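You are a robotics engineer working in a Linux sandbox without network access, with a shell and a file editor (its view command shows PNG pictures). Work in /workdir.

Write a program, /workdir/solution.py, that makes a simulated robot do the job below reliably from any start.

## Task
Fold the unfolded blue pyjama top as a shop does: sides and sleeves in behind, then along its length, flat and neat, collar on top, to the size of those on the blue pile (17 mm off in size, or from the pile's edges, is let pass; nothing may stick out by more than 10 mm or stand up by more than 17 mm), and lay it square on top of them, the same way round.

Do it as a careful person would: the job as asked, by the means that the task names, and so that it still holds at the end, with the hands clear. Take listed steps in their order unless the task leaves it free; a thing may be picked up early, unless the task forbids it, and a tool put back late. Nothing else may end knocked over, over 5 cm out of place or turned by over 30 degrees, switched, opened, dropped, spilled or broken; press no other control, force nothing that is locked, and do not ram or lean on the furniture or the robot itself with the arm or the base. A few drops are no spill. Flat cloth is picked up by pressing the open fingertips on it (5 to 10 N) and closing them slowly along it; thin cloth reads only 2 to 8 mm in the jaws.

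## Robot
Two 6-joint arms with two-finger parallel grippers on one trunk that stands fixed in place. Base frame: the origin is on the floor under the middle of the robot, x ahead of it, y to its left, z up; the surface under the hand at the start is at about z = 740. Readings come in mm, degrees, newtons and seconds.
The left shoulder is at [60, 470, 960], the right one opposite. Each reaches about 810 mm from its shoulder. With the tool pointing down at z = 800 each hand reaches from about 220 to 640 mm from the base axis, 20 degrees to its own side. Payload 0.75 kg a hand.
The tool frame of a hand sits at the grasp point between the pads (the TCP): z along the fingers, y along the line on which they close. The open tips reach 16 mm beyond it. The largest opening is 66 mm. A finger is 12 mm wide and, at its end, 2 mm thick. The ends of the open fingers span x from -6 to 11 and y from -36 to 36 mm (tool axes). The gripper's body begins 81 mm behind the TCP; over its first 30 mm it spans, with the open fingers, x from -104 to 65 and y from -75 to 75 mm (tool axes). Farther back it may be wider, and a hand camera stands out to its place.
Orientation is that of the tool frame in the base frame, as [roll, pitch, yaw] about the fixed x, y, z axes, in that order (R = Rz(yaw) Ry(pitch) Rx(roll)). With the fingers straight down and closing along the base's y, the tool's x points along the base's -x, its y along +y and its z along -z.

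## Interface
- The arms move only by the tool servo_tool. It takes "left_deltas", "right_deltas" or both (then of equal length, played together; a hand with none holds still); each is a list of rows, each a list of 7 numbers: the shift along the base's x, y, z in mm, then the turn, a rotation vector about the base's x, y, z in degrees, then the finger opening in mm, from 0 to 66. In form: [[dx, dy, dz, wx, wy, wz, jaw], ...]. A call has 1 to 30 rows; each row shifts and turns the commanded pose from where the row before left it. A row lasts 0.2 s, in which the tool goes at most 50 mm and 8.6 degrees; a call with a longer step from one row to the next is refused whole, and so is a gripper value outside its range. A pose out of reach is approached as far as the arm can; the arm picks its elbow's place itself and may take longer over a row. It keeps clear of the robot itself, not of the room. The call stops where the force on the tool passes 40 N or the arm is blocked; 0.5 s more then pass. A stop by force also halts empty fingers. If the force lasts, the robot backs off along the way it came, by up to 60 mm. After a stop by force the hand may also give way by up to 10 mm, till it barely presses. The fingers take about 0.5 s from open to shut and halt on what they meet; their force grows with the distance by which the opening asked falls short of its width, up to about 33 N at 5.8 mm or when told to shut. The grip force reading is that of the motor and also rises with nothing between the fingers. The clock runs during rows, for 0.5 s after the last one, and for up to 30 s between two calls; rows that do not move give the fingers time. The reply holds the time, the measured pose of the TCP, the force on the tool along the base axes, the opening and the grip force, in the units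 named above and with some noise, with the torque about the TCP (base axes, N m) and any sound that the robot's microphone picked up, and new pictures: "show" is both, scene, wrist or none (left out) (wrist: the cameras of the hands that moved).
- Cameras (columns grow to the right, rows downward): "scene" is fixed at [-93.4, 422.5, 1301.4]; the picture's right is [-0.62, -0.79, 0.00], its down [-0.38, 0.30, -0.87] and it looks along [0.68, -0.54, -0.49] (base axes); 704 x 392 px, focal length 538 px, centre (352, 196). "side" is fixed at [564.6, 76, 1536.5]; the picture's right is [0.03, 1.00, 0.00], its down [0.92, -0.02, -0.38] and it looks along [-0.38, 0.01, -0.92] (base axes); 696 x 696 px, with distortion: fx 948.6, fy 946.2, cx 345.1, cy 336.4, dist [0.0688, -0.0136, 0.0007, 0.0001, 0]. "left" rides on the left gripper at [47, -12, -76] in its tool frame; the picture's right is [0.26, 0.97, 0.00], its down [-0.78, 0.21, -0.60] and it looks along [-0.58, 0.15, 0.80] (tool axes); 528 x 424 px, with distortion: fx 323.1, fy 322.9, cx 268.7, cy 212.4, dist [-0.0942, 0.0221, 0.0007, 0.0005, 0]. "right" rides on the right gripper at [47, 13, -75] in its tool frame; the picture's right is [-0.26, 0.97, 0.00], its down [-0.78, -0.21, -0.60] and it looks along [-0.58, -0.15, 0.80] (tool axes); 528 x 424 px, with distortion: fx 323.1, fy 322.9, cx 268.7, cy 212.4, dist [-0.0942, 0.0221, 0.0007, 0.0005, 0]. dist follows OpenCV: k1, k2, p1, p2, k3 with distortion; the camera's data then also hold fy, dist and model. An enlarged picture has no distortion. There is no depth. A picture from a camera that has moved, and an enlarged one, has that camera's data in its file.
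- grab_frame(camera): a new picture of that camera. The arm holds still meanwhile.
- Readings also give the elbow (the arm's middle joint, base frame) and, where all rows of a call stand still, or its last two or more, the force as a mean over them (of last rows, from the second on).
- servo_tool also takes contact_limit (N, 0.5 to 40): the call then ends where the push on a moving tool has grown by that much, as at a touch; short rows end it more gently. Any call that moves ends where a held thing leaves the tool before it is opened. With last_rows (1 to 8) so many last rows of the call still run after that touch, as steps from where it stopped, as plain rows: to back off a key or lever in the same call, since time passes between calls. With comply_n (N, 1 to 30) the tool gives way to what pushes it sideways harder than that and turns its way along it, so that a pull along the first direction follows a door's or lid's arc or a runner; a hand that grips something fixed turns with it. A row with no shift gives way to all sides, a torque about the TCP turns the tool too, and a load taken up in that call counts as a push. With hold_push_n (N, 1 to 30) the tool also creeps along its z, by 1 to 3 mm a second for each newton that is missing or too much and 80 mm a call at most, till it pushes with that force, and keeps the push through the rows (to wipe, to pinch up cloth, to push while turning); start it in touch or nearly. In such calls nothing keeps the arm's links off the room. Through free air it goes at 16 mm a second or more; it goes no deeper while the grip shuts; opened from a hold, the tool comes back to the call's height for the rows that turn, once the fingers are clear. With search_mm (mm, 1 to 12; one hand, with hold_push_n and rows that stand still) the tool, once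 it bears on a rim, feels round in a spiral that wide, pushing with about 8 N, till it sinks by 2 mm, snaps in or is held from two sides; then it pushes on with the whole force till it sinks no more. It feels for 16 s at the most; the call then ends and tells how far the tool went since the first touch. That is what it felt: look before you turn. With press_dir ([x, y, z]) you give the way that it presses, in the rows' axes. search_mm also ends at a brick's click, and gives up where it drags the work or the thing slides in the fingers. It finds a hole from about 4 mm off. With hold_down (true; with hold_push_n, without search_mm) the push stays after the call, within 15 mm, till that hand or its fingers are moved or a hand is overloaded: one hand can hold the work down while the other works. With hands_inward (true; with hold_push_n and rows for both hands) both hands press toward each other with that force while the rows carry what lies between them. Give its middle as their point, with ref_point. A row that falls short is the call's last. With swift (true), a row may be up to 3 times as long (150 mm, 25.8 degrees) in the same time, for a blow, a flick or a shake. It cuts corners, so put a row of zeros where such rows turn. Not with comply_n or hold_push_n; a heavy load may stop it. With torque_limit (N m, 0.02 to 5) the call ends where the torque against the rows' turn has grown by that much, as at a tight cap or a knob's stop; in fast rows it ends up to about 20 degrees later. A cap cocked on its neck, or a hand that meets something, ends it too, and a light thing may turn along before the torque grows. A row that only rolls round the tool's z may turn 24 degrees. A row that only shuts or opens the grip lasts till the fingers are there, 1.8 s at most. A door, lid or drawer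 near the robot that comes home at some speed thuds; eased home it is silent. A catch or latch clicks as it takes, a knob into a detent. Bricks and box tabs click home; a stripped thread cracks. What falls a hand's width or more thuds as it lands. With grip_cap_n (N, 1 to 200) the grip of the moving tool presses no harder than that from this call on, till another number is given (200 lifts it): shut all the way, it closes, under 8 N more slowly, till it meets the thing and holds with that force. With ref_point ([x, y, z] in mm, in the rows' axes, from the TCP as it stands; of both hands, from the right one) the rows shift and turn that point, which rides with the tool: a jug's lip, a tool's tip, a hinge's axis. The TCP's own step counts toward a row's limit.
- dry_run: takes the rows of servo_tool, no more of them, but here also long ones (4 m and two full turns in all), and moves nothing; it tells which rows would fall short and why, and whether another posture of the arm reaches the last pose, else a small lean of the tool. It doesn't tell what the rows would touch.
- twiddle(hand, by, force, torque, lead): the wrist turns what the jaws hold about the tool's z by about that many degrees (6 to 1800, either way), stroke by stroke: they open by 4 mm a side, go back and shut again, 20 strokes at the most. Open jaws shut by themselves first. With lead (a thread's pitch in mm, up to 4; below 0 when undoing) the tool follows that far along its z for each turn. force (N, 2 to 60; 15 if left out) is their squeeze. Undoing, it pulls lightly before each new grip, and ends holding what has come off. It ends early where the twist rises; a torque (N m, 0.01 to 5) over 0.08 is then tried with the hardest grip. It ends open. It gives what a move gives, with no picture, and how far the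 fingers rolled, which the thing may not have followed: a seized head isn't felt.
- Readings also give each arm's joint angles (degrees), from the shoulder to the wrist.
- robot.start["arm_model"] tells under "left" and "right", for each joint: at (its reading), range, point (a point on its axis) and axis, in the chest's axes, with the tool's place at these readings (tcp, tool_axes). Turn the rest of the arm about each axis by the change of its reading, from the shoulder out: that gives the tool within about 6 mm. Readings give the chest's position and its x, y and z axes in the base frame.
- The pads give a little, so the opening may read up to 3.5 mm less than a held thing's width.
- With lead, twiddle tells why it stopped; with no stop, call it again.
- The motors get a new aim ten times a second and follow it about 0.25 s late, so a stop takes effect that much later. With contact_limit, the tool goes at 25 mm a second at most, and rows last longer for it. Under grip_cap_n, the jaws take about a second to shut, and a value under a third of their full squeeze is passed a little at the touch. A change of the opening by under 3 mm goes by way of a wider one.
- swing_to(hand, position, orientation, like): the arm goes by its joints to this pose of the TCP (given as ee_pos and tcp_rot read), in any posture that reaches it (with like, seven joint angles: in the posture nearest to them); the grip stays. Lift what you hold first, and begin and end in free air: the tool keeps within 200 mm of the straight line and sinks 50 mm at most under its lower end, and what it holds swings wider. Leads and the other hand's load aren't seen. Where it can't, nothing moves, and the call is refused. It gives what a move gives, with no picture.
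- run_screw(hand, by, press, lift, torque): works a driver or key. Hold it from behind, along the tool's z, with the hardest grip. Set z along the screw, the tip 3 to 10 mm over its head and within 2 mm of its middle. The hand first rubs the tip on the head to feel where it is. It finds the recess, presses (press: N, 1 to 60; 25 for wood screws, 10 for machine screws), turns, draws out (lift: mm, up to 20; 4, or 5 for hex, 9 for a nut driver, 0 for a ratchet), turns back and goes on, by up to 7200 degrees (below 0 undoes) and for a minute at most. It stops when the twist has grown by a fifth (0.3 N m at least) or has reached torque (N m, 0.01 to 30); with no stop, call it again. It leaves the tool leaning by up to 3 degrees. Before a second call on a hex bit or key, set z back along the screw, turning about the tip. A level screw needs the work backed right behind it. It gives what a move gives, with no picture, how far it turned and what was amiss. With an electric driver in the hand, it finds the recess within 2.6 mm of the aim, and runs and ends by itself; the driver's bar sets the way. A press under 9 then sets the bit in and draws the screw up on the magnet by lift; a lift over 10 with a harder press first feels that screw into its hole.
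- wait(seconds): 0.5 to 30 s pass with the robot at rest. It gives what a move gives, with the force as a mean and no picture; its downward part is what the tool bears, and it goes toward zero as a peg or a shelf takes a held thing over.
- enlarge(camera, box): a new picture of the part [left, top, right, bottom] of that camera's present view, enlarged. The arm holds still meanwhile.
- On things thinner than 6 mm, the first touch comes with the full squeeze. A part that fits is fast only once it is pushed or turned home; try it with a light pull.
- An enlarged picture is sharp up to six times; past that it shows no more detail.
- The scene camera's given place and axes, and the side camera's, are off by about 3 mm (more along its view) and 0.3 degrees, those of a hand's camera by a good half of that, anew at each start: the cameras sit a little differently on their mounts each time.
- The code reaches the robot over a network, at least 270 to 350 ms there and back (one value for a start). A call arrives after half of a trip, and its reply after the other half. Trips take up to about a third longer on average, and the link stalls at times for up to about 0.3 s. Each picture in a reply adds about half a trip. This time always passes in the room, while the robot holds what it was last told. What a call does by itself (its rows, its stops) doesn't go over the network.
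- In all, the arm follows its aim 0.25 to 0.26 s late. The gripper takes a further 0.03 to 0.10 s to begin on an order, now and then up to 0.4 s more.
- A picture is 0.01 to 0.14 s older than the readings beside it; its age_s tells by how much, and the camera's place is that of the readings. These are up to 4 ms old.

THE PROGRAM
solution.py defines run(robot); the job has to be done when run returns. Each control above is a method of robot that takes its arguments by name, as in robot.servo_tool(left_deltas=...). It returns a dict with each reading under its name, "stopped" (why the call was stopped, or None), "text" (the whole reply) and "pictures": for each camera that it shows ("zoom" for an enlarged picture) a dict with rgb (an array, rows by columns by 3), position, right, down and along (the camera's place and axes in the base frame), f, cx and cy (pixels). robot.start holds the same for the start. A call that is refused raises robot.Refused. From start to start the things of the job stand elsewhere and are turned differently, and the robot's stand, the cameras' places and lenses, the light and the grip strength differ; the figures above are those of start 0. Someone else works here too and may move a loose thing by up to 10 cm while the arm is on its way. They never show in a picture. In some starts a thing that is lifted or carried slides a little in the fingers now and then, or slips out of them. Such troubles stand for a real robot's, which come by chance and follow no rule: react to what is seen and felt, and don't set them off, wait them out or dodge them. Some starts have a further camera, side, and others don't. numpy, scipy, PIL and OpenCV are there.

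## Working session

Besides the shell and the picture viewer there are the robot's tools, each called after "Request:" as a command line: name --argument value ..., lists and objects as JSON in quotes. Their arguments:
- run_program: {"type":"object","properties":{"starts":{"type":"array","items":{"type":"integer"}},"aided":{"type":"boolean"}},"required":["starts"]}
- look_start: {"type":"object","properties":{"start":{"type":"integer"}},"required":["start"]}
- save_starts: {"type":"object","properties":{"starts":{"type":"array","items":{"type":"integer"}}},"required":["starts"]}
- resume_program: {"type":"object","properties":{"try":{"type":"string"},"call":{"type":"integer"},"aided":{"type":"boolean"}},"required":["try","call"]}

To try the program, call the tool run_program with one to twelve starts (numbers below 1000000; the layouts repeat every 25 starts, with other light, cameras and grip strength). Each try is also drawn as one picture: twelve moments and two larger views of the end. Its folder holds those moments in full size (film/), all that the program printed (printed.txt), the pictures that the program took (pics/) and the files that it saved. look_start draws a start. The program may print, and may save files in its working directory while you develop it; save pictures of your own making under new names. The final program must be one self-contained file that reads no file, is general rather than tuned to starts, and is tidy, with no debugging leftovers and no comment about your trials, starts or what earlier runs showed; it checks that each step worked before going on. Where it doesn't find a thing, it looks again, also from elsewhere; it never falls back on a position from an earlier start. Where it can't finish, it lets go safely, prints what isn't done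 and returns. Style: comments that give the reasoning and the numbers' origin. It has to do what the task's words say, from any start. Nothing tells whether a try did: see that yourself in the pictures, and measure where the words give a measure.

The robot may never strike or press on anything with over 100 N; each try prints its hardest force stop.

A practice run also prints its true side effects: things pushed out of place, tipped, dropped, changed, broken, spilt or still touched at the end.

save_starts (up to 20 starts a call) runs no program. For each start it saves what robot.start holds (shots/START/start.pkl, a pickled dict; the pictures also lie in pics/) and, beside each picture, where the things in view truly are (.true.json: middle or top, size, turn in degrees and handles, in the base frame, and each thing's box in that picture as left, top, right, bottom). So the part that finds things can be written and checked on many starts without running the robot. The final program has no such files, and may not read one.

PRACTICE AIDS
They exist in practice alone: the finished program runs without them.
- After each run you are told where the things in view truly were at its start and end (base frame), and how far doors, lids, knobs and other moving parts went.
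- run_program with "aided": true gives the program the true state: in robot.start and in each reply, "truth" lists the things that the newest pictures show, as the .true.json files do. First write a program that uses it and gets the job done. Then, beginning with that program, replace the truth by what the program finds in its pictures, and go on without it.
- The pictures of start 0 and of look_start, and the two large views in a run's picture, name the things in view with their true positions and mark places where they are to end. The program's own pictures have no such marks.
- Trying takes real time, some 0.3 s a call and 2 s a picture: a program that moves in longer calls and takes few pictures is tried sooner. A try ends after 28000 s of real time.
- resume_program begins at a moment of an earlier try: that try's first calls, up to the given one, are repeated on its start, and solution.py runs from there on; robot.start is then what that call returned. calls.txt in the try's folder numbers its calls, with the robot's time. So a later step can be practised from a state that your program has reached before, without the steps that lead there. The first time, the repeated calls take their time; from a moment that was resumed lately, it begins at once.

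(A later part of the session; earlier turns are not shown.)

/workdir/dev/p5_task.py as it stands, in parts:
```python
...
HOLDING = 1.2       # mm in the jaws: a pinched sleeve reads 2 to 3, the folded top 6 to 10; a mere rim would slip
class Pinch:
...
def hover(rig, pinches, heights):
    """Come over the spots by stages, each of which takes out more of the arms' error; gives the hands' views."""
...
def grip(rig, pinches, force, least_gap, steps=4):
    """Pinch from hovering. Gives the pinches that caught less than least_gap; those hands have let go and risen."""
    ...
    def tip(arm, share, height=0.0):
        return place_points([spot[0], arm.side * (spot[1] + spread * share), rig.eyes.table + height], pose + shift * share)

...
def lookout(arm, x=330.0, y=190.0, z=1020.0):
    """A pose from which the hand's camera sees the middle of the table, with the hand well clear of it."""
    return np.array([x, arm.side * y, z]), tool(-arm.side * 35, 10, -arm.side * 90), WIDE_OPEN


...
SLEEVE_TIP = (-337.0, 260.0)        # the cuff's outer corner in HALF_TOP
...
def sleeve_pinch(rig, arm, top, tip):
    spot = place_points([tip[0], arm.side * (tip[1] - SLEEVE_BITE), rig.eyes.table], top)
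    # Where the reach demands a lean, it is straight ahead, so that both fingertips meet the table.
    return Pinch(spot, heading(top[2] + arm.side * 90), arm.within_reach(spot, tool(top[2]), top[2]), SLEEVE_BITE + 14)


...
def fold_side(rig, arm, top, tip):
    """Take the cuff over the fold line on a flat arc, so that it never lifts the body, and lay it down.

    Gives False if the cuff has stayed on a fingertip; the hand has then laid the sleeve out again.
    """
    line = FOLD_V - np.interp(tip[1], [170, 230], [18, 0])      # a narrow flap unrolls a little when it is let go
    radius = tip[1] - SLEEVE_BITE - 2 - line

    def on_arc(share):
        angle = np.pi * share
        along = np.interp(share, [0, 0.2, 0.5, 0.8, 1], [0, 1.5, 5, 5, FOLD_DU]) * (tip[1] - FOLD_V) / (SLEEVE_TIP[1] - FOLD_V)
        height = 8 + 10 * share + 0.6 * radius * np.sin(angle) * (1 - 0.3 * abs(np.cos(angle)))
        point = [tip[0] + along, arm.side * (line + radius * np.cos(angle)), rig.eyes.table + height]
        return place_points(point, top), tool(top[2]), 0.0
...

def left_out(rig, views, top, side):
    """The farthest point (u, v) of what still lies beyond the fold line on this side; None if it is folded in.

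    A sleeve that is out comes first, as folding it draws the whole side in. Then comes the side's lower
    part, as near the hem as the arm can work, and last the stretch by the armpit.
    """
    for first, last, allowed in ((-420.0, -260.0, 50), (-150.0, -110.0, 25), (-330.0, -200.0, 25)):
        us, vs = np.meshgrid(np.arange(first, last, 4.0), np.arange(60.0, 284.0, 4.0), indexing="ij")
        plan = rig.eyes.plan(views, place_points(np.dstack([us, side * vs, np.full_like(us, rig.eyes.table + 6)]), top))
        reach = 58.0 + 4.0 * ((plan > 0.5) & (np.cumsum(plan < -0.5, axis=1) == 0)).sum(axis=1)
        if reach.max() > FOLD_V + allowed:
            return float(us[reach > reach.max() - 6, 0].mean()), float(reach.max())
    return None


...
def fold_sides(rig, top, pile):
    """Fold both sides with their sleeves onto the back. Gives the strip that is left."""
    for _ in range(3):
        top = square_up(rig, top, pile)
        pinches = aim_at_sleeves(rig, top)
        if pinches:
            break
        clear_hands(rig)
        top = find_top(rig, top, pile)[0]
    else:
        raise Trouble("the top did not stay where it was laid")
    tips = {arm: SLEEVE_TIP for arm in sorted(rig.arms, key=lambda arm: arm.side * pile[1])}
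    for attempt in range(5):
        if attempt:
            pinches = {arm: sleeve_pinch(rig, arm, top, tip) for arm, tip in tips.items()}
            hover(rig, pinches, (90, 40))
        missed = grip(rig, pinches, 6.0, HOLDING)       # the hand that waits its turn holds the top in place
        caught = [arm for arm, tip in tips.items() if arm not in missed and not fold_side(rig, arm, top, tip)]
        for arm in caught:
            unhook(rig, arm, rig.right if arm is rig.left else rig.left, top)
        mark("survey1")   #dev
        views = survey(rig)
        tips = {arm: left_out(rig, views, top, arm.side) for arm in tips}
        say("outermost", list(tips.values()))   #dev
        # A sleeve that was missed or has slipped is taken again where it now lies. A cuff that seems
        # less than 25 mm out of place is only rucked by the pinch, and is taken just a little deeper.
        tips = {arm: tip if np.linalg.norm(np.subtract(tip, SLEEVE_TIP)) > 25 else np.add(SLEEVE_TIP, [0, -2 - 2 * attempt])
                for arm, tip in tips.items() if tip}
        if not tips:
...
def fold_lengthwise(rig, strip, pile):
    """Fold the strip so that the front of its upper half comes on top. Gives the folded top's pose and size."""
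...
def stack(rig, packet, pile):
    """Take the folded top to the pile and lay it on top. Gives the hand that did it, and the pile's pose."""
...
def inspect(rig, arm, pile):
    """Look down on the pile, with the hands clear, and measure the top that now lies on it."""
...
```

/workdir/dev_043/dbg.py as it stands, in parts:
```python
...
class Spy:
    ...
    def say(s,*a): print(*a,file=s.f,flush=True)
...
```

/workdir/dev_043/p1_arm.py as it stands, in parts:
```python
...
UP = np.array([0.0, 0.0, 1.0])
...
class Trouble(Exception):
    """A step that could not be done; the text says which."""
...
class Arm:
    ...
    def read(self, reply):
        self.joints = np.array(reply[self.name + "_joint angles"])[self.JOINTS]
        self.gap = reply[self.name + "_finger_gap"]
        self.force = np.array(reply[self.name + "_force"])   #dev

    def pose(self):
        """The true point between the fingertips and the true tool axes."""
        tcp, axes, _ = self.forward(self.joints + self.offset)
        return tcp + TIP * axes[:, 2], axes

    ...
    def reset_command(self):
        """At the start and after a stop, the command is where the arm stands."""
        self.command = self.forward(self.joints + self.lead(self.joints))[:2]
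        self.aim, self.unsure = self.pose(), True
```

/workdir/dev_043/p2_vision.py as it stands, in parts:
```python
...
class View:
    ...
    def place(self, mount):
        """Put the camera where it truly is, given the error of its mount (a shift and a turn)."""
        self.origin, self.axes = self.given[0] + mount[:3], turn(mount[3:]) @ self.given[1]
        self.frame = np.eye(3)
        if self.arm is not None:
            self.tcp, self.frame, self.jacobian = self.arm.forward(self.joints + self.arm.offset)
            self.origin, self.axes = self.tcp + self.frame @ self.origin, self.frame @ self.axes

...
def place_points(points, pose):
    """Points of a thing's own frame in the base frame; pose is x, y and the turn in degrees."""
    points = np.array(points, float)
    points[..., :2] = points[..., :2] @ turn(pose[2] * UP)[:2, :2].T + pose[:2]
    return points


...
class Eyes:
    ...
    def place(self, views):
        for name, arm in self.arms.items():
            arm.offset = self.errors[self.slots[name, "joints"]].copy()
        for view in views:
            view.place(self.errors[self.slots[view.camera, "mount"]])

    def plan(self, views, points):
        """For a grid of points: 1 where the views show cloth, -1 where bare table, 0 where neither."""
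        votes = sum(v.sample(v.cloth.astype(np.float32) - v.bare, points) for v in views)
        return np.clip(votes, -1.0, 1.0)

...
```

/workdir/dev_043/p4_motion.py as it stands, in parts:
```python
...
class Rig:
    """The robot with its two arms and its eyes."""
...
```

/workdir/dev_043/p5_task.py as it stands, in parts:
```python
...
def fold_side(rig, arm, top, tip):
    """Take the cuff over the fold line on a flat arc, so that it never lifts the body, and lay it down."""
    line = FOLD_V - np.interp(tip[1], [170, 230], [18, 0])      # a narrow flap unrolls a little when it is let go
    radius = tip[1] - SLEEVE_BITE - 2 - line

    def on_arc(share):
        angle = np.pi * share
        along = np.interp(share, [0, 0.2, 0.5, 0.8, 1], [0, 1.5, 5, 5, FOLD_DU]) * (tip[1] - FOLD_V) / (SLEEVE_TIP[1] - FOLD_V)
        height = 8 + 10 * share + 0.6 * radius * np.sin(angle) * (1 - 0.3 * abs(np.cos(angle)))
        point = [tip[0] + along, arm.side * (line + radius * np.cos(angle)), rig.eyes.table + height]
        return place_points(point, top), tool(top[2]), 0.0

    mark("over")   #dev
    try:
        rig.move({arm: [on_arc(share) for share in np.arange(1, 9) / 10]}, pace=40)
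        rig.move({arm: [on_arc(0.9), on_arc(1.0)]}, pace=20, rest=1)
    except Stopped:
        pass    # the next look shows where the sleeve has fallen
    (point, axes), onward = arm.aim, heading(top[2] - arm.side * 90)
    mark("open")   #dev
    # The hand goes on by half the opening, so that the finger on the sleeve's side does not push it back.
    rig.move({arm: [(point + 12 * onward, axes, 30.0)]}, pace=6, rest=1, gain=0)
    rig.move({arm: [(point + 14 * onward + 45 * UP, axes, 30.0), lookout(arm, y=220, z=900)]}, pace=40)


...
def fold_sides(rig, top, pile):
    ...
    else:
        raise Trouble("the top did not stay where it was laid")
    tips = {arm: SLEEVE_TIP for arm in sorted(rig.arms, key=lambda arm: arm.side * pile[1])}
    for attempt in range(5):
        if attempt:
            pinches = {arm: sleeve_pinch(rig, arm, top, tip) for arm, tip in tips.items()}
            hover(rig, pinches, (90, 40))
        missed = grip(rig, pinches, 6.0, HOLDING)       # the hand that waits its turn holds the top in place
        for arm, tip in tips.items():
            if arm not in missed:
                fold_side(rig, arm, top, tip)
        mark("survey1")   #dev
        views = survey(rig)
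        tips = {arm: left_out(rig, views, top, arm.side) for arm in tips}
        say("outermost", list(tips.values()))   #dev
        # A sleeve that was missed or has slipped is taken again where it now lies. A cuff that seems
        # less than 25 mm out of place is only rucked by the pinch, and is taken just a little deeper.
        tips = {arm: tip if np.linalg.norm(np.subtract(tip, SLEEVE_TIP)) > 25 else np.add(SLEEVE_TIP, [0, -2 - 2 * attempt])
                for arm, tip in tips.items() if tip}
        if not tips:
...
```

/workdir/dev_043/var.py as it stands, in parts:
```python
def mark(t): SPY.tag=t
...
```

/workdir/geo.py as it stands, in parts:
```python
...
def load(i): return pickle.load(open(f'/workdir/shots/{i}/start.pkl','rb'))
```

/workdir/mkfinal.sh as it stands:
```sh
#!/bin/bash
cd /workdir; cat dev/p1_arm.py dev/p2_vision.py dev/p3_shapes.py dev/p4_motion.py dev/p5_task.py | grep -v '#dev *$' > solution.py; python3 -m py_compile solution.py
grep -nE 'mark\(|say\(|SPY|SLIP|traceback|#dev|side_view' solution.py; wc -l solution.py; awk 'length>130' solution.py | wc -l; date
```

```bash
cd /workdir && cat dev/dbg.py | head -60; grep -h between runs/048_start*/log.txt; grep -E "^top |^pile|^squared" runs/048_start993/log.txt | head -4; grep -n "class Eyes" -A48 dev/p2_vision.py | cut -d- -f2- | grep -v '^\s*$' | head -60
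```

```text
import os, pickle, time, traceback
np.set_printoptions(precision=1, suppress=True, linewidth=200)
class Spy:
    """development only: logs calls and views"""
    def __init__(s, robot):
        s.r=robot; s.start=robot.start; s.Refused=robot.Refused; s.f=open('log.txt','w'); s.t0=time.time(); s.tag=''; s.views=[]; s.truths=[]; s.joints=[]; s.last=robot.start; s.n=0
        s.num=int(os.getcwd().split('start')[-1].split('_')[0]) if 'start' in os.getcwd() else 0
    def say(s,*a): print(*a,file=s.f,flush=True)
    def __getattr__(s,name):
        def f(**kw):
            s.last=getattr(s.r,name)(**kw); s.n+=1; s.kw=kw; s.name=name; return s.last
        return f
def spy_on(robot):
    global SPY
    SPY=Spy(robot); take=Rig.take
    def take2(rig,reply):
        v=take(rig,reply); s=SPY
        import sys
        fr=sys._getframe(1); names=[]
        while fr and len(names)<1:
            if fr.f_code.co_name not in('move','press','grab','<listcomp>','take2'): names.append(fr.f_code.co_name)
            fr=fr.f_back
        line=f"#{s.n} {reply.get('time_s',0):.1f}s rt{time.time()-s.t0:.0f} {names[0]} {s.tag}"
        for a in rig.arms:
            if a.name+'_deltas' in getattr(s,'kw',{}):
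                s.joints.append(dict(n=s.n,tag=s.tag,arm=a.name,q=a.joints.copy(),cmd=a.command,qc=a.inverse(*a.command,a.joints),drag=a.drag.copy(),bias=np.zeros(6),unsure=a.unsure,press='hold_push_n' in s.kw,F=a.force,T=reply.get(a.name+'_wrist_torque'),J=a.forward(a.joints)[2]))
                p,R=a.pose(); line+=f" | {a.name[0]} {p} e={p-a.aim[0]} F={a.force} gap={a.gap}"
        if reply.get('stopped'): line+=' STOP '+reply['stopped'][:80]
        if s.name!='grab_frame': s.say(line)
        for tl in (reply.get('text') or '').split('\n'):
            if any(w in tl for w in ('short','reach','thud','itself')): s.say('   TEXT',tl[:300])
        for w in v: s.views.append((s.n,s.tag or names[0],w))
        for t in reply.get('truth') or []:
            if t['name'].startswith('unf') and getattr(s,'lt',None)!=t.get('own_corners'):
                s.lt=t.get('own_corners'); s.say('   truth',np.array(t['own_corners']).astype(int).tolist(),'neck',t['neck'],'top',t['top_z'],'open',t['lies_open'])
            s.truths.append((s.n,s.tag,t))
        s.rig=rig
        return v
    Rig.take=take2
    return SPY
def spy_save():
    s=SPY
    if not hasattr(s,'rig'): return
    s.rig.eyes.place([w for _,_,w in s.views])
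    pickle.dump(dict(joints=s.joints,truths=s.truths,errors=s.rig.eyes.errors,certainty=s.rig.eyes.certainty,cast=s.rig.eyes.cast,extra=getattr(s,'__dict__').get('extra'),
       views=[dict(n=n,tag=t,camera=w.camera,rgb=w.rgb,origin=w.origin,axes=w.axes,lens=w.lens,dist=w.dist,given=w.given,joints=getattr(w,'joints',None)) for n,t,w in s.views]),open('log.pkl','wb'))
def run(robot):
    spy=spy_on(robot)
    try: main(spy)
    except Exception: spy.say(traceback.format_exc()); print(traceback.format_exc()[-300:])
    finally: spy_save()
  between -1.0
  between -1.0
  between -1.0
  between -1.0
top [661.3 -17.1   0.6  -0.    0. ] 1.0 0.014423076923076924 739.3525610147163 ['scene', 'right', 'left', 'side']
pile [343.2 371.3   1.9  -0.2] [0.9805194805194806, 0.8709677419354839]
squared [710.6 -26.8  -0.2  -0.    0. ] [710.  -25.5   0.   -0.    0. ]
pile [342.8 371.    1.5  -0.4] [0.9675324675324676, 0.8506493506493507]
119:class Eyes:
    """Takes pictures and fits outlines to them, and with the outlines the errors of arms and cameras."""
    # How far off each thing may be: a joint's reading in degrees, a camera's mount in mm and degrees.
    JOINT_SPREAD = [1.0, 0.8, 1.0, 2.5, 2.0, 2.0]
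    HAND_MOUNT_SPREAD = [1.5, 1.5, 1.5, 0.25, 0.25, 0.25]
    FIXED_MOUNT_SPREAD = [3.0, 3.0, 5.0, 0.3, 0.3, 0.3]
    def __init__(self, start, arms):
        self.arms = arms
        self.cameras = list(start["pictures"])
        self.slots, spread = {}, []
        for key, values in ([((name, "joints"), self.JOINT_SPREAD) for name in arms]
                            + [((c, "mount"), self.HAND_MOUNT_SPREAD if c in arms else self.FIXED_MOUNT_SPREAD)
                               for c in self.cameras] + [("table", [2.0])]):
            self.slots[key] = slice(len(spread), len(spread) + len(values))
            spread += values
        self.errors = np.zeros(len(spread))
        self.certainty = np.diag(np.array(spread) ** -2.0)
        self.cast = {}
        for camera, picture in start["pictures"].items():      # the white table is the reddest thing in view
            pixels = cv2.GaussianBlur(picture["rgb"].astype(np.float32), (0, 0), 1.5).reshape(-1, 3)
            grey = pixels[np.abs(np.log((pixels[:, 2] + 1) / (pixels[:, 0] + 1))) < 0.3]
            white = grey[grey[:, 0] > np.percentile(grey[:, 0], 93)]
            self.cast[camera] = float(np.median(white[:, 2] / white[:, 0]))
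    @property
    def table(self):
        return 740.0 + float(self.errors[self.slots["table"]][0])
    def views(self, reply):
        found = []
        for camera, picture in reply["pictures"].items():
            view = View(picture, camera, self.arms.get(camera))
            view.segment(self.cast[camera])
            found.append(view)
        self.place(found)
        return found
    def place(self, views):
        for name, arm in self.arms.items():
            arm.offset = self.errors[self.slots[name, "joints"]].copy()
        for view in views:
            view.place(self.errors[self.slots[view.camera, "mount"]])
    def plan(self, views, points):
        """For a grid of points: 1 where the views show cloth, -1 where bare table, 0 where neither."""
        votes = sum(v.sample(v.cloth.astype(np.float32) - v.bare, points) for v in views)
        return np.clip(votes, -1.0, 1.0)
```

Request:
save_starts --starts '[993,850]'

```text
shots/993: start.pkl, pics/000_scene.true.json, pics/000_right.true.json, pics/000_left.true.json, pics/000_side.true.json
shots/850: start.pkl, pics/000_scene.true.json, pics/000_right.true.json, pics/000_left.true.json, pics/000_side.true.json
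```

```bash
cd /workdir && grep -n "def reset_command" -A8 dev/p1_arm.py; grep -E "^top |^pile|^squared|#2[0-9] " runs/033_start850/log.txt | cut -c1-150 | head -14; cat > dev/res.py <<'E'

RES={993:('048',[710.6,-26.8,-.2,0,0],[343.2,371.3,1.9,-.2],'right')}
def main(robot):
    num=993 if abs(robot.start['right_ee_pos'][1]-30)<15 else 850
    run,top,pile,first=RES[num]; top,pile=np.array(top,float),np.array(pile,float)
    now=robot.start; robot.start=pickle.load(open(f'/workdir/shots/{num}/start.pkl','rb'))
    rig=Rig(robot); L=pickle.load(open(f'/workdir/runs/{run}_start{num}/log.pkl','rb')); rig.eyes.errors,rig.eyes.certainty=L['errors'],L['certainty']; rig.eyes.place([])
    for a in rig.arms:
        a.read(now); a.reset_command(); a.aim=a.pose(); a.jaw=0. if a.gap<10 else 66.
    G=globals(); real={k:G[k] for k in('square_up','aim_at_sleeves','grip','fold_side')}; mv=Rig.move; st={'skip':True}
    G['square_up']=lambda rig,top,pile:top; G['aim_at_sleeves']=lambda rig,top:{1:1}
    def grip1(rig,*a):
        G['grip']=real['grip']; return {rig.right:1} if first=='left' else {}
    G['grip']=grip1
    def move(rig,ways,*a,**k):
        if SPY.tag=='over' and st['skip']: return
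        st['skip']=False; return mv(rig,ways,*a,**k)
    Rig.move=move
    strip=fold_sides(rig,top,pile)
    if GO_ON: print(inspect(rig,*stack(rig,fold_lengthwise(rig,strip,pile),pile)))
GO_ON=1
E
./mk.sh p5_task var res
```

```text
161:    def reset_command(self):
162-        """At the start and after a stop, the command is where the arm stands."""
163-        self.command = self.forward(self.joints + self.lead(self.joints))[:2]
164-        self.aim, self.unsure = self.pose(), True
top [667.   79.5   6.6   0.1   0.1] 1.0 0.013100436681222707 739.8463348440798 ['scene', 'right', 'left', 'side']
pile [358.5 479.    4.4  -0.4] [0.7922077922077922, 0.7207792207792207]
squared [715.6 -24.5  -0.5   0.1   0.1] [714.7 -25.    0.    0.1   0.1]
#20 47.2s rt178 close_on press | l [381.3 233.1 741.1] e=[ 0.7 -1.3 -4.8] F=[ 2.7 -1.6  8.4] gap=39.9 | r [ 380.1 -275.3  741.6] e=[ 1.7  1.7 -4.2] F=
#21 48.8s rt205 close_on close | l [379.6 217.3 741.6] e=[ -1.6 -15.8   0.5] F=[-2.1  4.1  6.8] gap=1.5 | r [ 383.1 -257.9  741.3] e=[ 3.  17.4 -0.3] 
#22 50.3s rt230 grip letgo | r [ 381.1 -273.1  755. ] e=[2.8 3.9 5.2] F=[ 3.1  1.8 -2.3] gap=40.3
#23 51.7s rt248 grip letgo | r [ 380.3 -274.6  800.5] e=[2.  2.4 5.6] F=[-0.6 -0.5 -2.2] gap=40.3
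#24 55.0s rt294 fold_side over | l [383.1 -46.2 801.9] e=[-0.3  0.   8.1] F=[-4.8  7.5 -0.2] gap=1.5
#25 56.8s rt325 fold_side over | l [351.9 -75.  757.9] e=[-0.3 -1.9  0. ] F=[ 2.6 -1.4  1.3] gap=1.5
#26 58.2s rt342 fold_side open | l [352.4 -83.6 758. ] e=[0.3 1.5 0.2] F=[-3.6  7.4  1.1] gap=30.4
#27 61.3s rt376 fold_side open | l [330.6 217.9 905.5] e=[ 0.6 -2.1  5.5] F=[ 2.7 -2.8 -0.2] gap=66.1
#28 63.5s rt401 survey survey1 | l [ 329.4  189.8 1016.2] e=[-0.6 -0.2 -3.8] F=[ 0.1 -0.3 -2.2] gap=66.1 | r [ 328.5 -191.9 1018.6] e=[-1.5 -1.9 -1.4]
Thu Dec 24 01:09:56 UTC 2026
```

Request:
resume_program --try "044_start993" --call 23 --aided true

```text
start 993: the program ran to its end; ended at 145 s after 48 calls; force stops 0; side effects: none; picture: runs/050_start993/film.png
truly, at the start (base frame, mm): unfolded blue pyjama top middle [432.0, -21.0, 742.0], its own corners (two of the hem, then the upper outer ends) [[661.0, 148.0, 742.0], [665.0, -185.0, 742.0], [322.0, -274.0, 742.0], [314.0, 230.0, 743.0]], the middle of its top edge [229.0, -24.0, 742.0], 100% lying open; folded blue pyjama top middle [344.0, 369.0, 771.0], turned -88.0 degrees; folded blue pyjama top middle [343.0, 373.0, 750.0], turned -90.0 degrees; parcel leaflet middle [591.0, 470.0, 873.0], turned 90.0 degrees
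truly, at the end (base frame, mm): unfolded blue pyjama top middle [405.0, -50.0, 755.0], its own corners (two of the hem, then the upper outer ends) [[606.0, 36.0, 742.0], [512.0, -44.0, 746.0], [383.0, 1.0, 779.0], [325.0, -91.0, 771.0]], the middle of its top edge [281.0, -59.0, 756.0], 36% lying open; folded blue pyjama top middle [344.0, 369.0, 771.0], turned -88.0 degrees
truly, parts that move: small brown box back top flap turns from 90 (shut) to 0 (open) degrees: 0 at the start, 0 to 0 on the way, 0 at the end; small brown box right top flap turns from 90 (shut) to 0 (open) degrees: -0 at the start, -0 to -0 on the way, -0 at the end; small brown box front top flap turns from 90 (shut) to 0 (open) degrees: 0 at the start, 0 to 0 on the way, 0 at the end; small brown box left top flap turns from 90 (shut) to 0 (open) degrees: 0 at the start, 0 to 0 on the way, 0 at the end; small brown box left wall turns from 90 (shut) to 0 (open) degrees: 2 at the start, 2 to 2 on the way, 2 at the end; small brown box back wall turns from 90 (shut) to 0 (open) degrees: 178 at the start, 178 to 178 on the way, 178 at the end; small brown box left bottom flap turns from 90 (shut) to 0 (open) degrees: 0 at the start, 0 to 0 on the way, 0 at the end
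^
                  "the top with its sides folded", views)[0]
                  ^^^^^^^^^^^^^^^^^^^^^^^^^^^^^^^^^^^^^^^
  File "solution.py", line 758, in locate
    raise Trouble(what + " is not to be seen lying flat")
<run_path>.Trouble: the top with its sides folded is not to be seen lying flat
```

```bash
cd /workdir; cat runs/050_start993/log.txt | tr -s ' ' | cut -c1-150 | head -48
```

```text
#1 53.2s rt23 fold_side open | r [344.9 35.1 745.3] e=[ -1.8 -4.9 -11.3] F=[-3.2 -8.7 3. ] gap=30.7
 truth [[710, 139, 742], [687, -68, 763], [342, 16, 745], [370, 212, 740]] neck [279.0, -18.0, 742.0] top 774.0 open 0.7
#2 56.0s rt65 fold_side back | r [ 367.9 -234. 788.4] e=[ -5. -3.4 -16. ] F=[ 3.8 2.5 -1.6] gap=30.4
 truth [[710, 139, 742], [668, -85, 747], [363, -253, 788], [370, 212, 740]] neck [279.0, -20.0, 742.0] top 796.0 open 0.95
 between 0.030612245
#3 58.2s rt90 fold_side back | r [ 328.5 -223.9 899.3] e=[-1.5 -3.9 -0.7] F=[ 3.4 2.8 -1.5] gap=65.5
 truth [[694, 82, 742], [623, -134, 746], [343, -258, 893], [370, 212, 740]] neck [309.0, -42.0, 753.0] top 901.0 open 0.82
#4 61.4s rt130 fold_side over | l [371.4 -46.9 783.4] e=[-7.1 3.6 -9.9] F=[-3.8 5.6 0.4] gap=2.1
 truth [[676, 82, 742], [626, -140, 746], [341, -258, 895], [365, -48, 781]] neck [288.0, -80.0, 742.0] top 901.0 open 0.73
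#5 63.2s rt152 fold_side over | l [345. -76.6 758. ] e=[-2.4 0.9 0.6] F=[-4.6 6.7 0.7] gap=2.1
 truth [[671, 79, 753], [626, -141, 746], [341, -258, 895], [339, -78, 756]] neck [282.0, -83.0, 742.0] top 902.0 open 0.7
#6 64.7s rt165 fold_side open | l [347.1 -89.2 757.4] e=[-0.3 0.3 0. ] F=[-0.8 4.7 0.6] gap=30.2
 truth [[671, 81, 748], [626, -141, 746], [341, -258, 895], [346, -79, 750]] neck [281.0, -83.0, 742.0] top 902.0 open 0.71
#7 67.5s rt191 fold_side back | l [373. 178.4 803.4] e=[-1.3 -1. -0.9] F=[ 3.9 -2.1 -0.8] gap=30.2
 truth [[671, 81, 748], [626, -141, 746], [340, -258, 895], [346, -78, 752]] neck [282.0, -83.0, 742.0] top 902.0 open 0.71
 between -1.0
#8 69.7s rt208 fold_side back | l [328.6 220.3 900.9] e=[-1.4 0.3 0.9] F=[ 2.8 -2.2 -0.3] gap=65.9
#9 71.3s rt221 survey survey1 | l [ 330.4 190. 1021.2] e=[ 0.4 -0. 1.2] F=[-1.1 0.1 -2.7] gap=65.9 | r [ 329.2 -192.1 1024.1] e=[-0.8 -2.1 4.1] F=[-0.
 truth [[620, 10, 743], [563, -207, 745], [342, -225, 1017], [307, -111, 800]] neck [275.0, -170.0, 782.0] top 1024.0 open 0.58
 truth [[620, 10, 743], [563, -207, 745], [342, -225, 1018], [306, -111, 800]] neck [275.0, -170.0, 783.0] top 1025.0 open 0.58
outermost [(-314.0, 242.0), None]
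#11 74.5s rt239 hover hover | r [ 394.7 -262.5 828.9] e=[-1. 0.2 -0.4] F=[0.7 0.8 2.3] gap=39.5
 truth [[620, 11, 742], [568, -214, 756], [386, -285, 829], [327, -122, 769]] neck [284.0, -179.0, 742.0] top 835.0 open 0.65
#12 75.9s rt249 hover hover | r [ 395.6 -263.4 779. ] e=[-0.2 -0.7 -0.3] F=[ 0.6 -0.3 0.9] gap=39.5
 truth [[620, 11, 742], [568, -214, 756], [387, -286, 780], [327, -122, 769]] neck [283.0, -179.0, 742.0] top 792.0 open 0.66
#13 77.7s rt260 close_on down | r [ 396.8 -262.4 746.6] e=[1. 0.3 1.2] F=[0.5 0.4 3.2] gap=39.5
 truth [[620, 11, 742], [568, -215, 757], [389, -285, 747], [327, -122, 769]] neck [284.0, -179.0, 742.0] top 776.0 open 0.66
#14 80.4s rt287 close_on press | r [ 397.7 -261.8 743.2] e=[ 1.9 0.9 -2.2] F=[ 0. -0.5 10.1] gap=39.5
 truth [[620, 11, 742], [568, -214, 757], [389, -284, 745], [327, -122, 770]] neck [284.0, -179.0, 742.0] top 775.0 open 0.66
#15 82.1s rt305 close_on close | r [ 395.9 -246.4 744.4] e=[-1.8 15.4 1.2] F=[-2.5 -3.8 6.5] gap=4.8
 truth [[620, 11, 742], [569, -214, 756], [388, -249, 745], [328, -124, 770]] neck [286.0, -183.0, 742.0] top 775.0 open 0.63
#16 84.7s rt330 fold_side over | r [401.3 -15.4 796.4] e=[0.2 0. 7.9] F=[-4.5 -5. -0.3] gap=4.8
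 truth [[620, 12, 742], [526, -171, 757], [394, -17, 797], [334, -96, 773]] neck [294.0, -57.0, 765.0] top 822.0 open 0.4
#17 86.5s rt350 fold_side over | r [374.7 8.2 758.6] e=[ 1.2 -0.2 1.3] F=[ 0. -0.9 2.6] gap=4.8
 truth [[604, 28, 742], [513, -149, 757], [368, 6, 760], [327, -87, 771]] neck [282.0, -56.0, 757.0] top 792.0 open 0.38
#18 87.8s rt367 fold_side open | r [373.7 20.9 758.5] e=[0.2 0.5 1.2] F=[-4.1 -6.1 2.1] gap=29.8
 truth [[603, 29, 742], [514, -157, 757], [368, 5, 759], [325, -91, 771]] neck [281.0, -59.0, 756.0] top 794.0 open 0.39
#19 90.7s rt390 fold_side back | r [ 395.8 -230.5 803.9] e=[-0.1 0.2 -0.4] F=[ 3.3 2.9 -1.1] gap=29.8
 truth [[603, 29, 742], [510, -167, 757], [373, 5, 776], [325, -91, 771]] neck [281.0, -59.0, 756.0] top 798.0 open 0.39
 between -1.0
#20 92.8s rt394 fold_side back | r [ 330.8 -220.8 899.8] e=[ 0.8 -0.8 -0.2] F=[ 2.6 2.1 -0.9] gap=65.7
#21 94.4s rt399 survey survey1 | l [ 329.6 190.3 1022.7] e=[-0.4 0.3 2.7] F=[ 1.3 -0.3 1.5] gap=65.9 | r [ 330.3 -189.8 1021.5] e=[0.3 0.2 1.5] F=[ 0.
outermost [(-146.0, 126.0)]
#23 98.0s rt406 hover hover | r [ 564. -147.8 828.1] e=[-0.2 -0.5 -1.3] F=[-6.4 -4.5 -0.7] gap=39.9
#24 99.5s rt408 hover hover | r [ 563.6 -147.3 780.7] e=[-0.5 0. 1.3] F=[1.5 0.7 1. ] gap=39.9
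#25 101.3s rt419 close_on down | r [ 562.1 -149.6 743.4] e=[-2.1 -2.3 -2. ] F=[-5. -2.9 2.1] gap=39.9
 truth [[603, 29, 742], [509, -169, 757], [374, 5, 776], [325, -91, 771]] neck [281.0, -59.0, 756.0] top 798.0 open 0.39
#26 104.1s rt458 close_on press | r [ 566.1 -145.5 741.5] e=[ 1.9 1.7 -3.8] F=[-5.3 -3.6 7. ] gap=39.7
```

View /workdir/runs/050_start993/film.png

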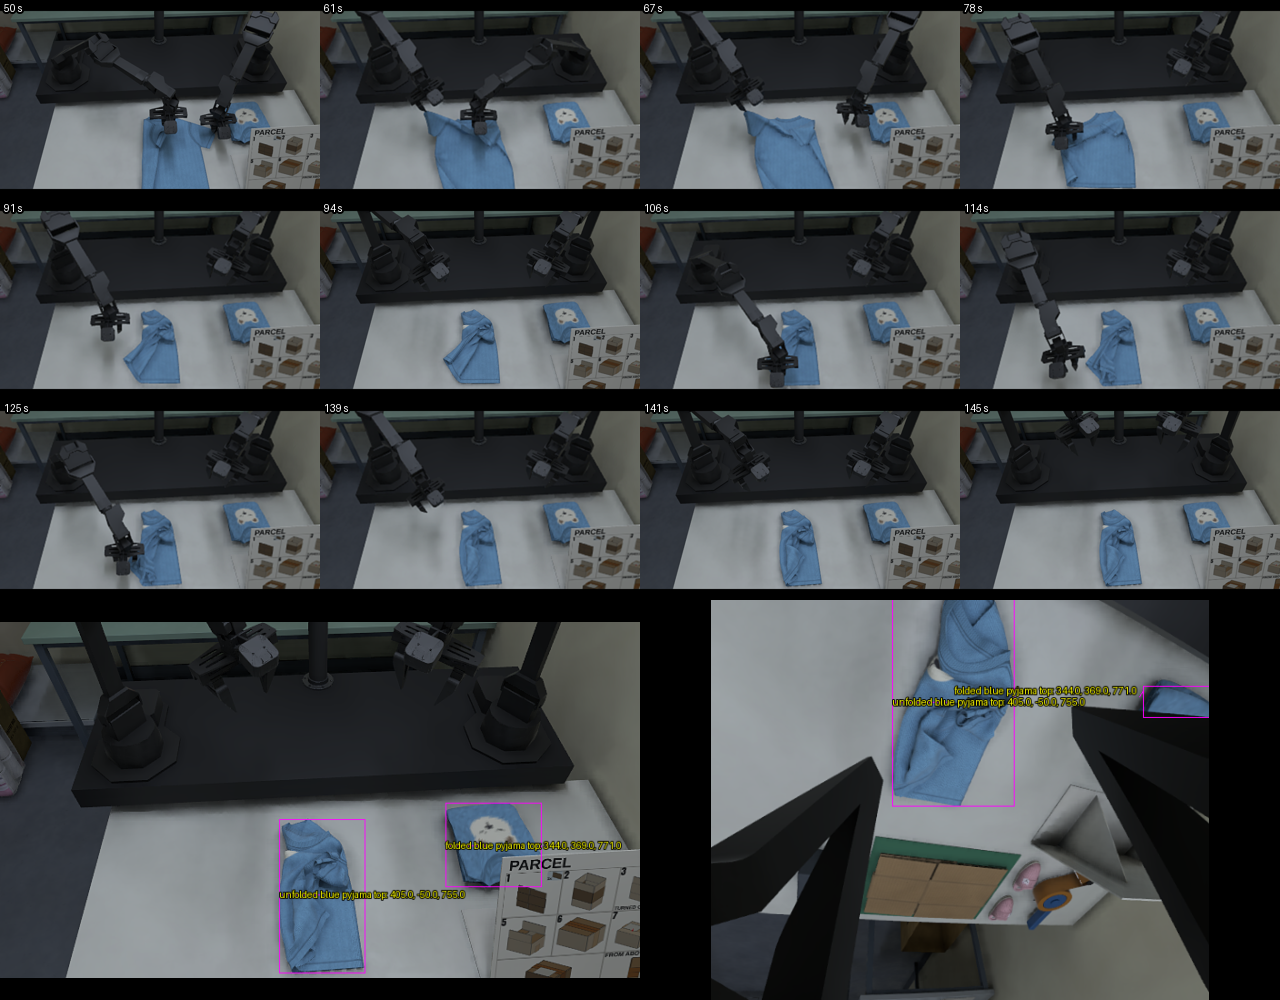

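```bash
cd /workdir && cp dev_043/p5_task.py dev/p5_task.py && python3 - <<'E'
p='dev/p5_task.py'; s=open(p).read()
s=s.replace('''    """Take the cuff over the fold line on a flat arc, so that it never lifts the body, and lay it down."""
''','''    """Take the cuff over the fold line on a flat arc, so that it never lifts the body, and lay it down.

    The hand ends where the sleeve lay. Gives False if the cuff has stayed on a fingertip and come back with it.
    """
''')
s=s.replace('''    rig.move({arm: [(point + 14 * onward + 45 * UP, axes, 30.0), lookout(arm, y=220, z=900)]}, pace=40)
''','''    back = place_points([tip[0], arm.side * 205, rig.eyes.table + 65], top)     # behind the fingers there is bare table here
    mark("back")   #dev
    views = rig.move({arm: [(point + 14 * onward + 45 * UP, axes, 30.0), (back, axes, 30.0)]}, pace=40, show="wrist")
    between = rig.eyes.plan(views, arm.pose()[0] + [[(x, y, 0) for x in range(-9, 10, 3)] for y in range(-9, 10, 3)])
    say("  between", (between > 0.5).mean(), (between < -0.5).mean())   #dev
    return (between > 0.5).mean() < 0.15
''')
s=s.replace('''        for arm, tip in tips.items():
            if arm not in missed:
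                fold_side(rig, arm, top, tip)
''','''        for arm in (arm for arm in tips if arm not in missed):
            # Rising with a caught cuff would twist the whole top; a new pinch on the table wipes it off the fingertip.
            for _ in range(3):
                if fold_side(rig, arm, top, tips[arm]):
                    break
                hover(rig, {arm: pinches[arm]}, (40,))
                if grip(rig, {arm: pinches[arm]}, 6.0, HOLDING):
                    break
            rig.move({arm: [lookout(arm, y=220, z=900)]})
''')
# the last round must not end with the cuff pinched
s=s.replace('''            for _ in range(3):
                if fold_side(rig, arm, top, tips[arm]):
                    break
                hover(rig, {arm: pinches[arm]}, (40,))
                if grip(rig, {arm: pinches[arm]}, 6.0, HOLDING):
                    break
''','''            for tries_left in (2, 1, 0):
                if fold_side(rig, arm, top, tips[arm]):
                    break
                if not tries_left:
                    raise Trouble("a cuff keeps catching on a fingertip")
                hover(rig, {arm: pinches[arm]}, (40,))
                if grip(rig, {arm: pinches[arm]}, 6.0, HOLDING):
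                    break
''')
open(p,'w').write(s)
r=open('dev/res.py').read()
r=r.replace("G['aim_at_sleeves']=lambda rig,top:{1:1}","G['aim_at_sleeves']=lambda rig,top:{a:sleeve_pinch(rig,a,top,SLEEVE_TIP) for a in rig.arms}")
r=r.replace("    G=globals()","    rig.right.command[0][2]-=12; rig.right.aim=(rig.right.aim[0]*[1,1,0]+[0,0,757.5],rig.right.aim[1])\n    G=globals()")
open('dev/res.py','w').write(r)
E
./mk.sh p5_task var res
```

```text
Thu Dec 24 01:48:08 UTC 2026
```

Request:
resume_program --try "044_start993" --call 23 --aided true

```text
start 993: the program ran to its end; ended at 192 s after 65 calls; force stops 0; side effects: none; picture: runs/051_start993/film.png
truly, at the start (base frame, mm): unfolded blue pyjama top middle [432.0, -21.0, 742.0], its own corners (two of the hem, then the upper outer ends) [[661.0, 148.0, 742.0], [665.0, -185.0, 742.0], [322.0, -274.0, 742.0], [314.0, 230.0, 743.0]], the middle of its top edge [229.0, -24.0, 742.0], 100% lying open; folded blue pyjama top middle [344.0, 369.0, 771.0], turned -88.0 degrees; folded blue pyjama top middle [343.0, 373.0, 750.0], turned -90.0 degrees; parcel leaflet middle [591.0, 470.0, 873.0], turned 90.0 degrees
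truly, at the end (base frame, mm): unfolded blue pyjama top middle [337.0, 371.0, 794.0], its own corners (two of the hem, then the upper outer ends) [[417.0, 426.0, 787.0], [415.0, 310.0, 787.0], [364.0, 378.0, 798.0], [342.0, 342.0, 786.0]], the middle of its top edge [441.0, 383.0, 783.0], 27% lying open; folded blue pyjama top middle [344.0, 370.0, 771.0], turned -88.0 degrees; folded blue pyjama top middle [342.0, 373.0, 750.0], turned -90.0 degrees; parcel leaflet middle [591.0, 470.0, 873.0], turned 90.0 degrees
truly, parts that move: small brown box back top flap turns from 90 (shut) to 0 (open) degrees: 0 at the start, 0 to 0 on the way, 0 at the end; small brown box right top flap turns from 90 (shut) to 0 (open) degrees: -0 at the start, -0 to -0 on the way, -0 at the end; small brown box front top flap turns from 90 (shut) to 0 (open) degrees: 0 at the start, 0 to 0 on the way, 0 at the end; small brown box left top flap turns from 90 (shut) to 0 (open) degrees: 0 at the start, 0 to 0 on the way, 0 at the end; small brown box left wall turns from 90 (shut) to 0 (open) degrees: 2 at the start, 2 to 2 on the way, 2 at the end; small brown box back wall turns from 90 (shut) to 0 (open) degrees: 178 at the start, 178 to 178 on the way, 178 at the end
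it measures 219 by 191 mm, its edges within 8 mm of the pile's
```

```bash
cd /workdir; cat $(ls -d runs/05*_start993 | tail -1)/log.txt | tr -s ' ' | cut -c1-130 | head -42; cp final_043.py solution.py
```

```text
#1 53.3s rt17 fold_side open | r [343.6 34.9 755. ] e=[-3. -5.1 -2.5] F=[-2. -5.8 1.2] gap=30.4
 truth [[710, 140, 742], [687, -69, 763], [341, 17, 755], [370, 212, 740]] neck [280.0, -23.0, 742.0] top 774.0 open 0.7
#2 55.9s rt47 fold_side back | r [ 369.1 -231.9 801.5] e=[-3.8 -1.3 -2.9] F=[ 3.8 2.2 -1.4] gap=30.4
 truth [[710, 139, 742], [668, -83, 746], [364, -251, 800], [370, 212, 740]] neck [280.0, -24.0, 742.0] top 808.0 open 0.94
 between 0.8979591836734694 0.10204081632653061
#3 57.5s rt62 hover hover | r [ 370.6 -282.8 779. ] e=[-2.1 -2.2 -0.3] F=[ 4.2 4.4 -1.9] gap=39.3
 truth [[700, 122, 742], [669, -115, 756], [366, -307, 779], [370, 212, 740]] neck [299.0, -44.0, 743.0] top 786.0 open 0.94
#4 59.3s rt75 close_on down | r [ 372.1 -282.7 745.4] e=[-0.6 -2.1 0.1] F=[0. 1. 1.8] gap=39.3
 truth [[700, 122, 742], [669, -115, 756], [367, -307, 745], [370, 212, 740]] neck [297.0, -43.0, 742.0] top 765.0 open 0.95
#5 62.1s rt100 close_on press | r [ 373.4 -281.1 740. ] e=[ 0.7 -0.5 -5.4] F=[-1. 0.2 8.7] gap=39.5
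 truth [[700, 122, 742], [669, -115, 756], [368, -306, 740], [370, 211, 740]] neck [296.0, -42.0, 742.0] top 762.0 open 0.95
#6 63.8s rt117 close_on close | r [ 372.6 -265.6 739.8] e=[-0.8 15.5 -0.2] F=[-3. -2.7 8. ] gap=2.9
 truth [[703, 122, 742], [669, -115, 756], [368, -267, 740], [370, 211, 740]] neck [290.0, -38.0, 742.0] top 759.0 open 0.95
#7 67.0s rt141 fold_side over | r [377.5 -4.5 800.6] e=[-1.2 -3.7 7.3] F=[-4.1 -5.4 -0.4] gap=2.7
 truth [[705, 122, 742], [669, -95, 745], [375, -5, 801], [370, 211, 740]] neck [280.0, -28.0, 742.0] top 815.0 open 0.76
#8 68.9s rt158 fold_side over | r [348.7 25.7 758.1] e=[ 1. -0.8 0.7] F=[2.8 1.4 2.2] gap=2.9
 truth [[706, 122, 742], [669, -92, 745], [346, 25, 758], [370, 211, 740]] neck [276.0, -24.0, 742.0] top 783.0 open 0.71
#9 70.3s rt173 fold_side open | r [347.8 38.2 758. ] e=[-0.1 -0.3 0.6] F=[-3.7 -7.2 0.1] gap=29.8
 truth [[706, 122, 742], [670, -92, 745], [361, 33, 766], [370, 211, 740]] neck [276.0, -24.0, 742.0] top 773.0 open 0.71
#10 72.9s rt199 fold_side back | r [ 373.6 -228.4 804.3] e=[ 0.7 2.2 -0.1] F=[ 3.2 2.6 -0.7] gap=29.8
 between 0.0 1.0
#11 75.0s rt219 fold_sides back | r [ 330.7 -220.8 899.4] e=[ 0.7 -0.8 -0.6] F=[ 2.5 2.4 -0.6] gap=65.9
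#12 78.2s rt252 fold_side over | l [371.5 -47.1 783.9] e=[-7. 3.4 -9.3] F=[-4.3 4.4 0.2] gap=2.1
 truth [[709, 72, 756], [670, -92, 745], [356, -1, 755], [365, -48, 781]] neck [276.0, -25.0, 742.0] top 789.0 open 0.54
#13 80.1s rt273 fold_side over | l [345.1 -79.1 758.8] e=[-2.3 -1.6 1.4] F=[-0.1 1.4 1.2] gap=2.1
 truth [[696, 44, 747], [668, -91, 745], [352, -10, 752], [339, -80, 756]] neck [271.0, -27.0, 742.0] top 776.0 open 0.48
#14 81.5s rt285 fold_side open | l [345.8 -87.5 755. ] e=[-1.6 2. -2.4] F=[-1.7 4. 0.8] gap=30.2
 truth [[697, 44, 747], [668, -91, 745], [352, -9, 752], [344, -74, 748]] neck [271.0, -27.0, 742.0] top 776.0 open 0.49
#15 84.1s rt296 fold_side back | l [373.7 179. 803.1] e=[-0.6 -0.4 -1.2] F=[ 2.9 -2.7 -1.2] gap=30.2
 truth [[697, 44, 747], [668, -91, 745], [352, -9, 752], [344, -74, 753]] neck [271.0, -27.0, 742.0] top 776.0 open 0.49
 between 0.0 1.0
#16 86.0s rt298 fold_sides back | l [329.5 220.5 899.7] e=[-0.5 0.5 -0.3] F=[ 3.1 -2.7 -0.6] gap=65.9
#17 87.6s rt304 survey survey1 | l [ 327.9 191.3 1019.5] e=[-2.1 1.3 -0.5] F=[ 0.1 0.5 -1.8] gap=65.9 | r [ 328.9 -189.5 1023.3] e
outermost [None, None]
folded? [702.6 -56.2 -4.2 115.5 97.8 85.1 57.3 68.7 79.1] 0.9 0.0
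strip [702.6 -56.2 -4.2 115.5 97.8 85.1 57.3 68.7 79.1]
#19 93.1s rt311 hover hover | l [282.5 51.8 840.6] e=[ 0.6 1.4 -1. ] F=[-0.9 3. 1.2] gap=40.9 | r [268.5 -95.3 840.8] e=[-0.4 -1. 
#20 94.5s rt314 hover hover | l [282. 48.8 788.4] e=[ 0.1 -1.6 1.8] F=[ 0.7 -0.3 1.5] gap=40.9 | r [269.1 -94.5 787.4] e=[ 0.1 -0.
#21 96.4s rt320 close_on down | l [280.3 50.6 746.9] e=[-1.6 0.2 -0.7] F=[ 0.5 -0.5 2.1] gap=40.9 | r [267.7 -93.5 747.4] e=[-1.3 
 truth [[697, 44, 747], [668, -91, 745], [352, -9, 752], [344, -74, 754]] neck [271.0, -27.0, 742.0] top 776.0 open 0.49
#22 99.2s rt346 close_on press | l [280.7 51.2 743.3] e=[-1.2 0.8 -4.3] F=[-2.7 1.2 7. ] gap=41.4 | r [268.5 -94.4 741.6] e=[-0.5 
 truth [[697, 44, 747], [668, -91, 745], [351, -9, 752], [344, -74, 754]] neck [271.0, -27.0, 742.0] top 776.0 open 0.49
```

```bash
cd /workdir && python3 - <<'E'
p='dev/p5_task.py'; s=open(p).read()
a=s.index("        for arm in (arm for arm in tips if arm not in missed):"); b=s.index('        mark("survey1")')
s=s[:a]+'''        for arm, tip in tips.items():
            if arm not in missed:
                fold_and_leave(rig, arm, top, tip, pinches[arm])
'''+s[b:]
s=s.replace('''def left_out(rig''','''def fold_and_leave(rig, arm, top, tip, pinch):
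    """Fold the held side in. The hand rises only when it is free, since a cuff that rose with it would twist the top."""
    for tries_left in (2, 1, 0):
        if fold_side(rig, arm, top, tip) or not tries_left:
            break
        hover(rig, {arm: pinch}, (40,))     # a new pinch on the table takes the caught cuff off the fingertip
        if grip(rig, {arm: pinch}, 6.0, HOLDING):
            break
    rig.move({arm: [lookout(arm, y=220, z=900)]})


def left_out(rig''',1)
s=s.replace("    return (between > 0.5).mean() < 0.15\n","    return (between > 0.5).mean() < 0.15        # a hanging cuff fills half of the open jaws or more\n")
open(p,'w').write(s)
E
./mk.sh p5_task var && python3 fake.py 0 2>&1 | tail -2; ./mkfinal.sh; diff final_043.py solution.py; awk '{ if (length>m) m=length } END {print m}' solution.py; cp solution.py final_052.py; cp -r dev dev_052
```

```text
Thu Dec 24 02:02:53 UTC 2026
Not done: laying the top square on the pile (the top does not lie neatly on the pile).
0 [641.0, 520.0]
1218 solution.py
0
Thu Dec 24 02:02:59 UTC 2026
851c851,854
<     """Take the cuff over the fold line on a flat arc, so that it never lifts the body, and lay it down."""
---
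>     """Take the cuff over the fold line on a flat arc, so that it never lifts the body, and lay it down.
> 
>     The hand ends where the sleeve lay. Gives False if the cuff has stayed on a fingertip and come back with it.
>     """
870c873,887
<     rig.move({arm: [(point + 14 * onward + 45 * UP, axes, 30.0), lookout(arm, y=220, z=900)]}, pace=40)
---
>     back = place_points([tip[0], arm.side * 205, rig.eyes.table + 65], top)     # behind the fingers there is bare table here
>     views = rig.move({arm: [(point + 14 * onward + 45 * UP, axes, 30.0), (back, axes, 30.0)]}, pace=40, show="wrist")
>     between = rig.eyes.plan(views, arm.pose()[0] + [[(x, y, 0) for x in range(-9, 10, 3)] for y in range(-9, 10, 3)])
>     return (between > 0.5).mean() < 0.15        # a hanging cuff fills half of the open jaws or more
> 
> 
> def fold_and_leave(rig, arm, top, tip, pinch):
>     """Fold the held side in. The hand rises only when it is free, since a cuff that rose with it would twist the top."""
>     for tries_left in (2, 1, 0):
>         if fold_side(rig, arm, top, tip) or not tries_left:
>             break
>         hover(rig, {arm: pinch}, (40,))     # a new pinch on the table takes the caught cuff off the fingertip
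>         if grip(rig, {arm: pinch}, 6.0, HOLDING):
>             break
>     rig.move({arm: [lookout(arm, y=220, z=900)]})
912c929
<                 fold_side(rig, arm, top, tip)
---
>                 fold_and_leave(rig, arm, top, tip, pinches[arm])
128
```

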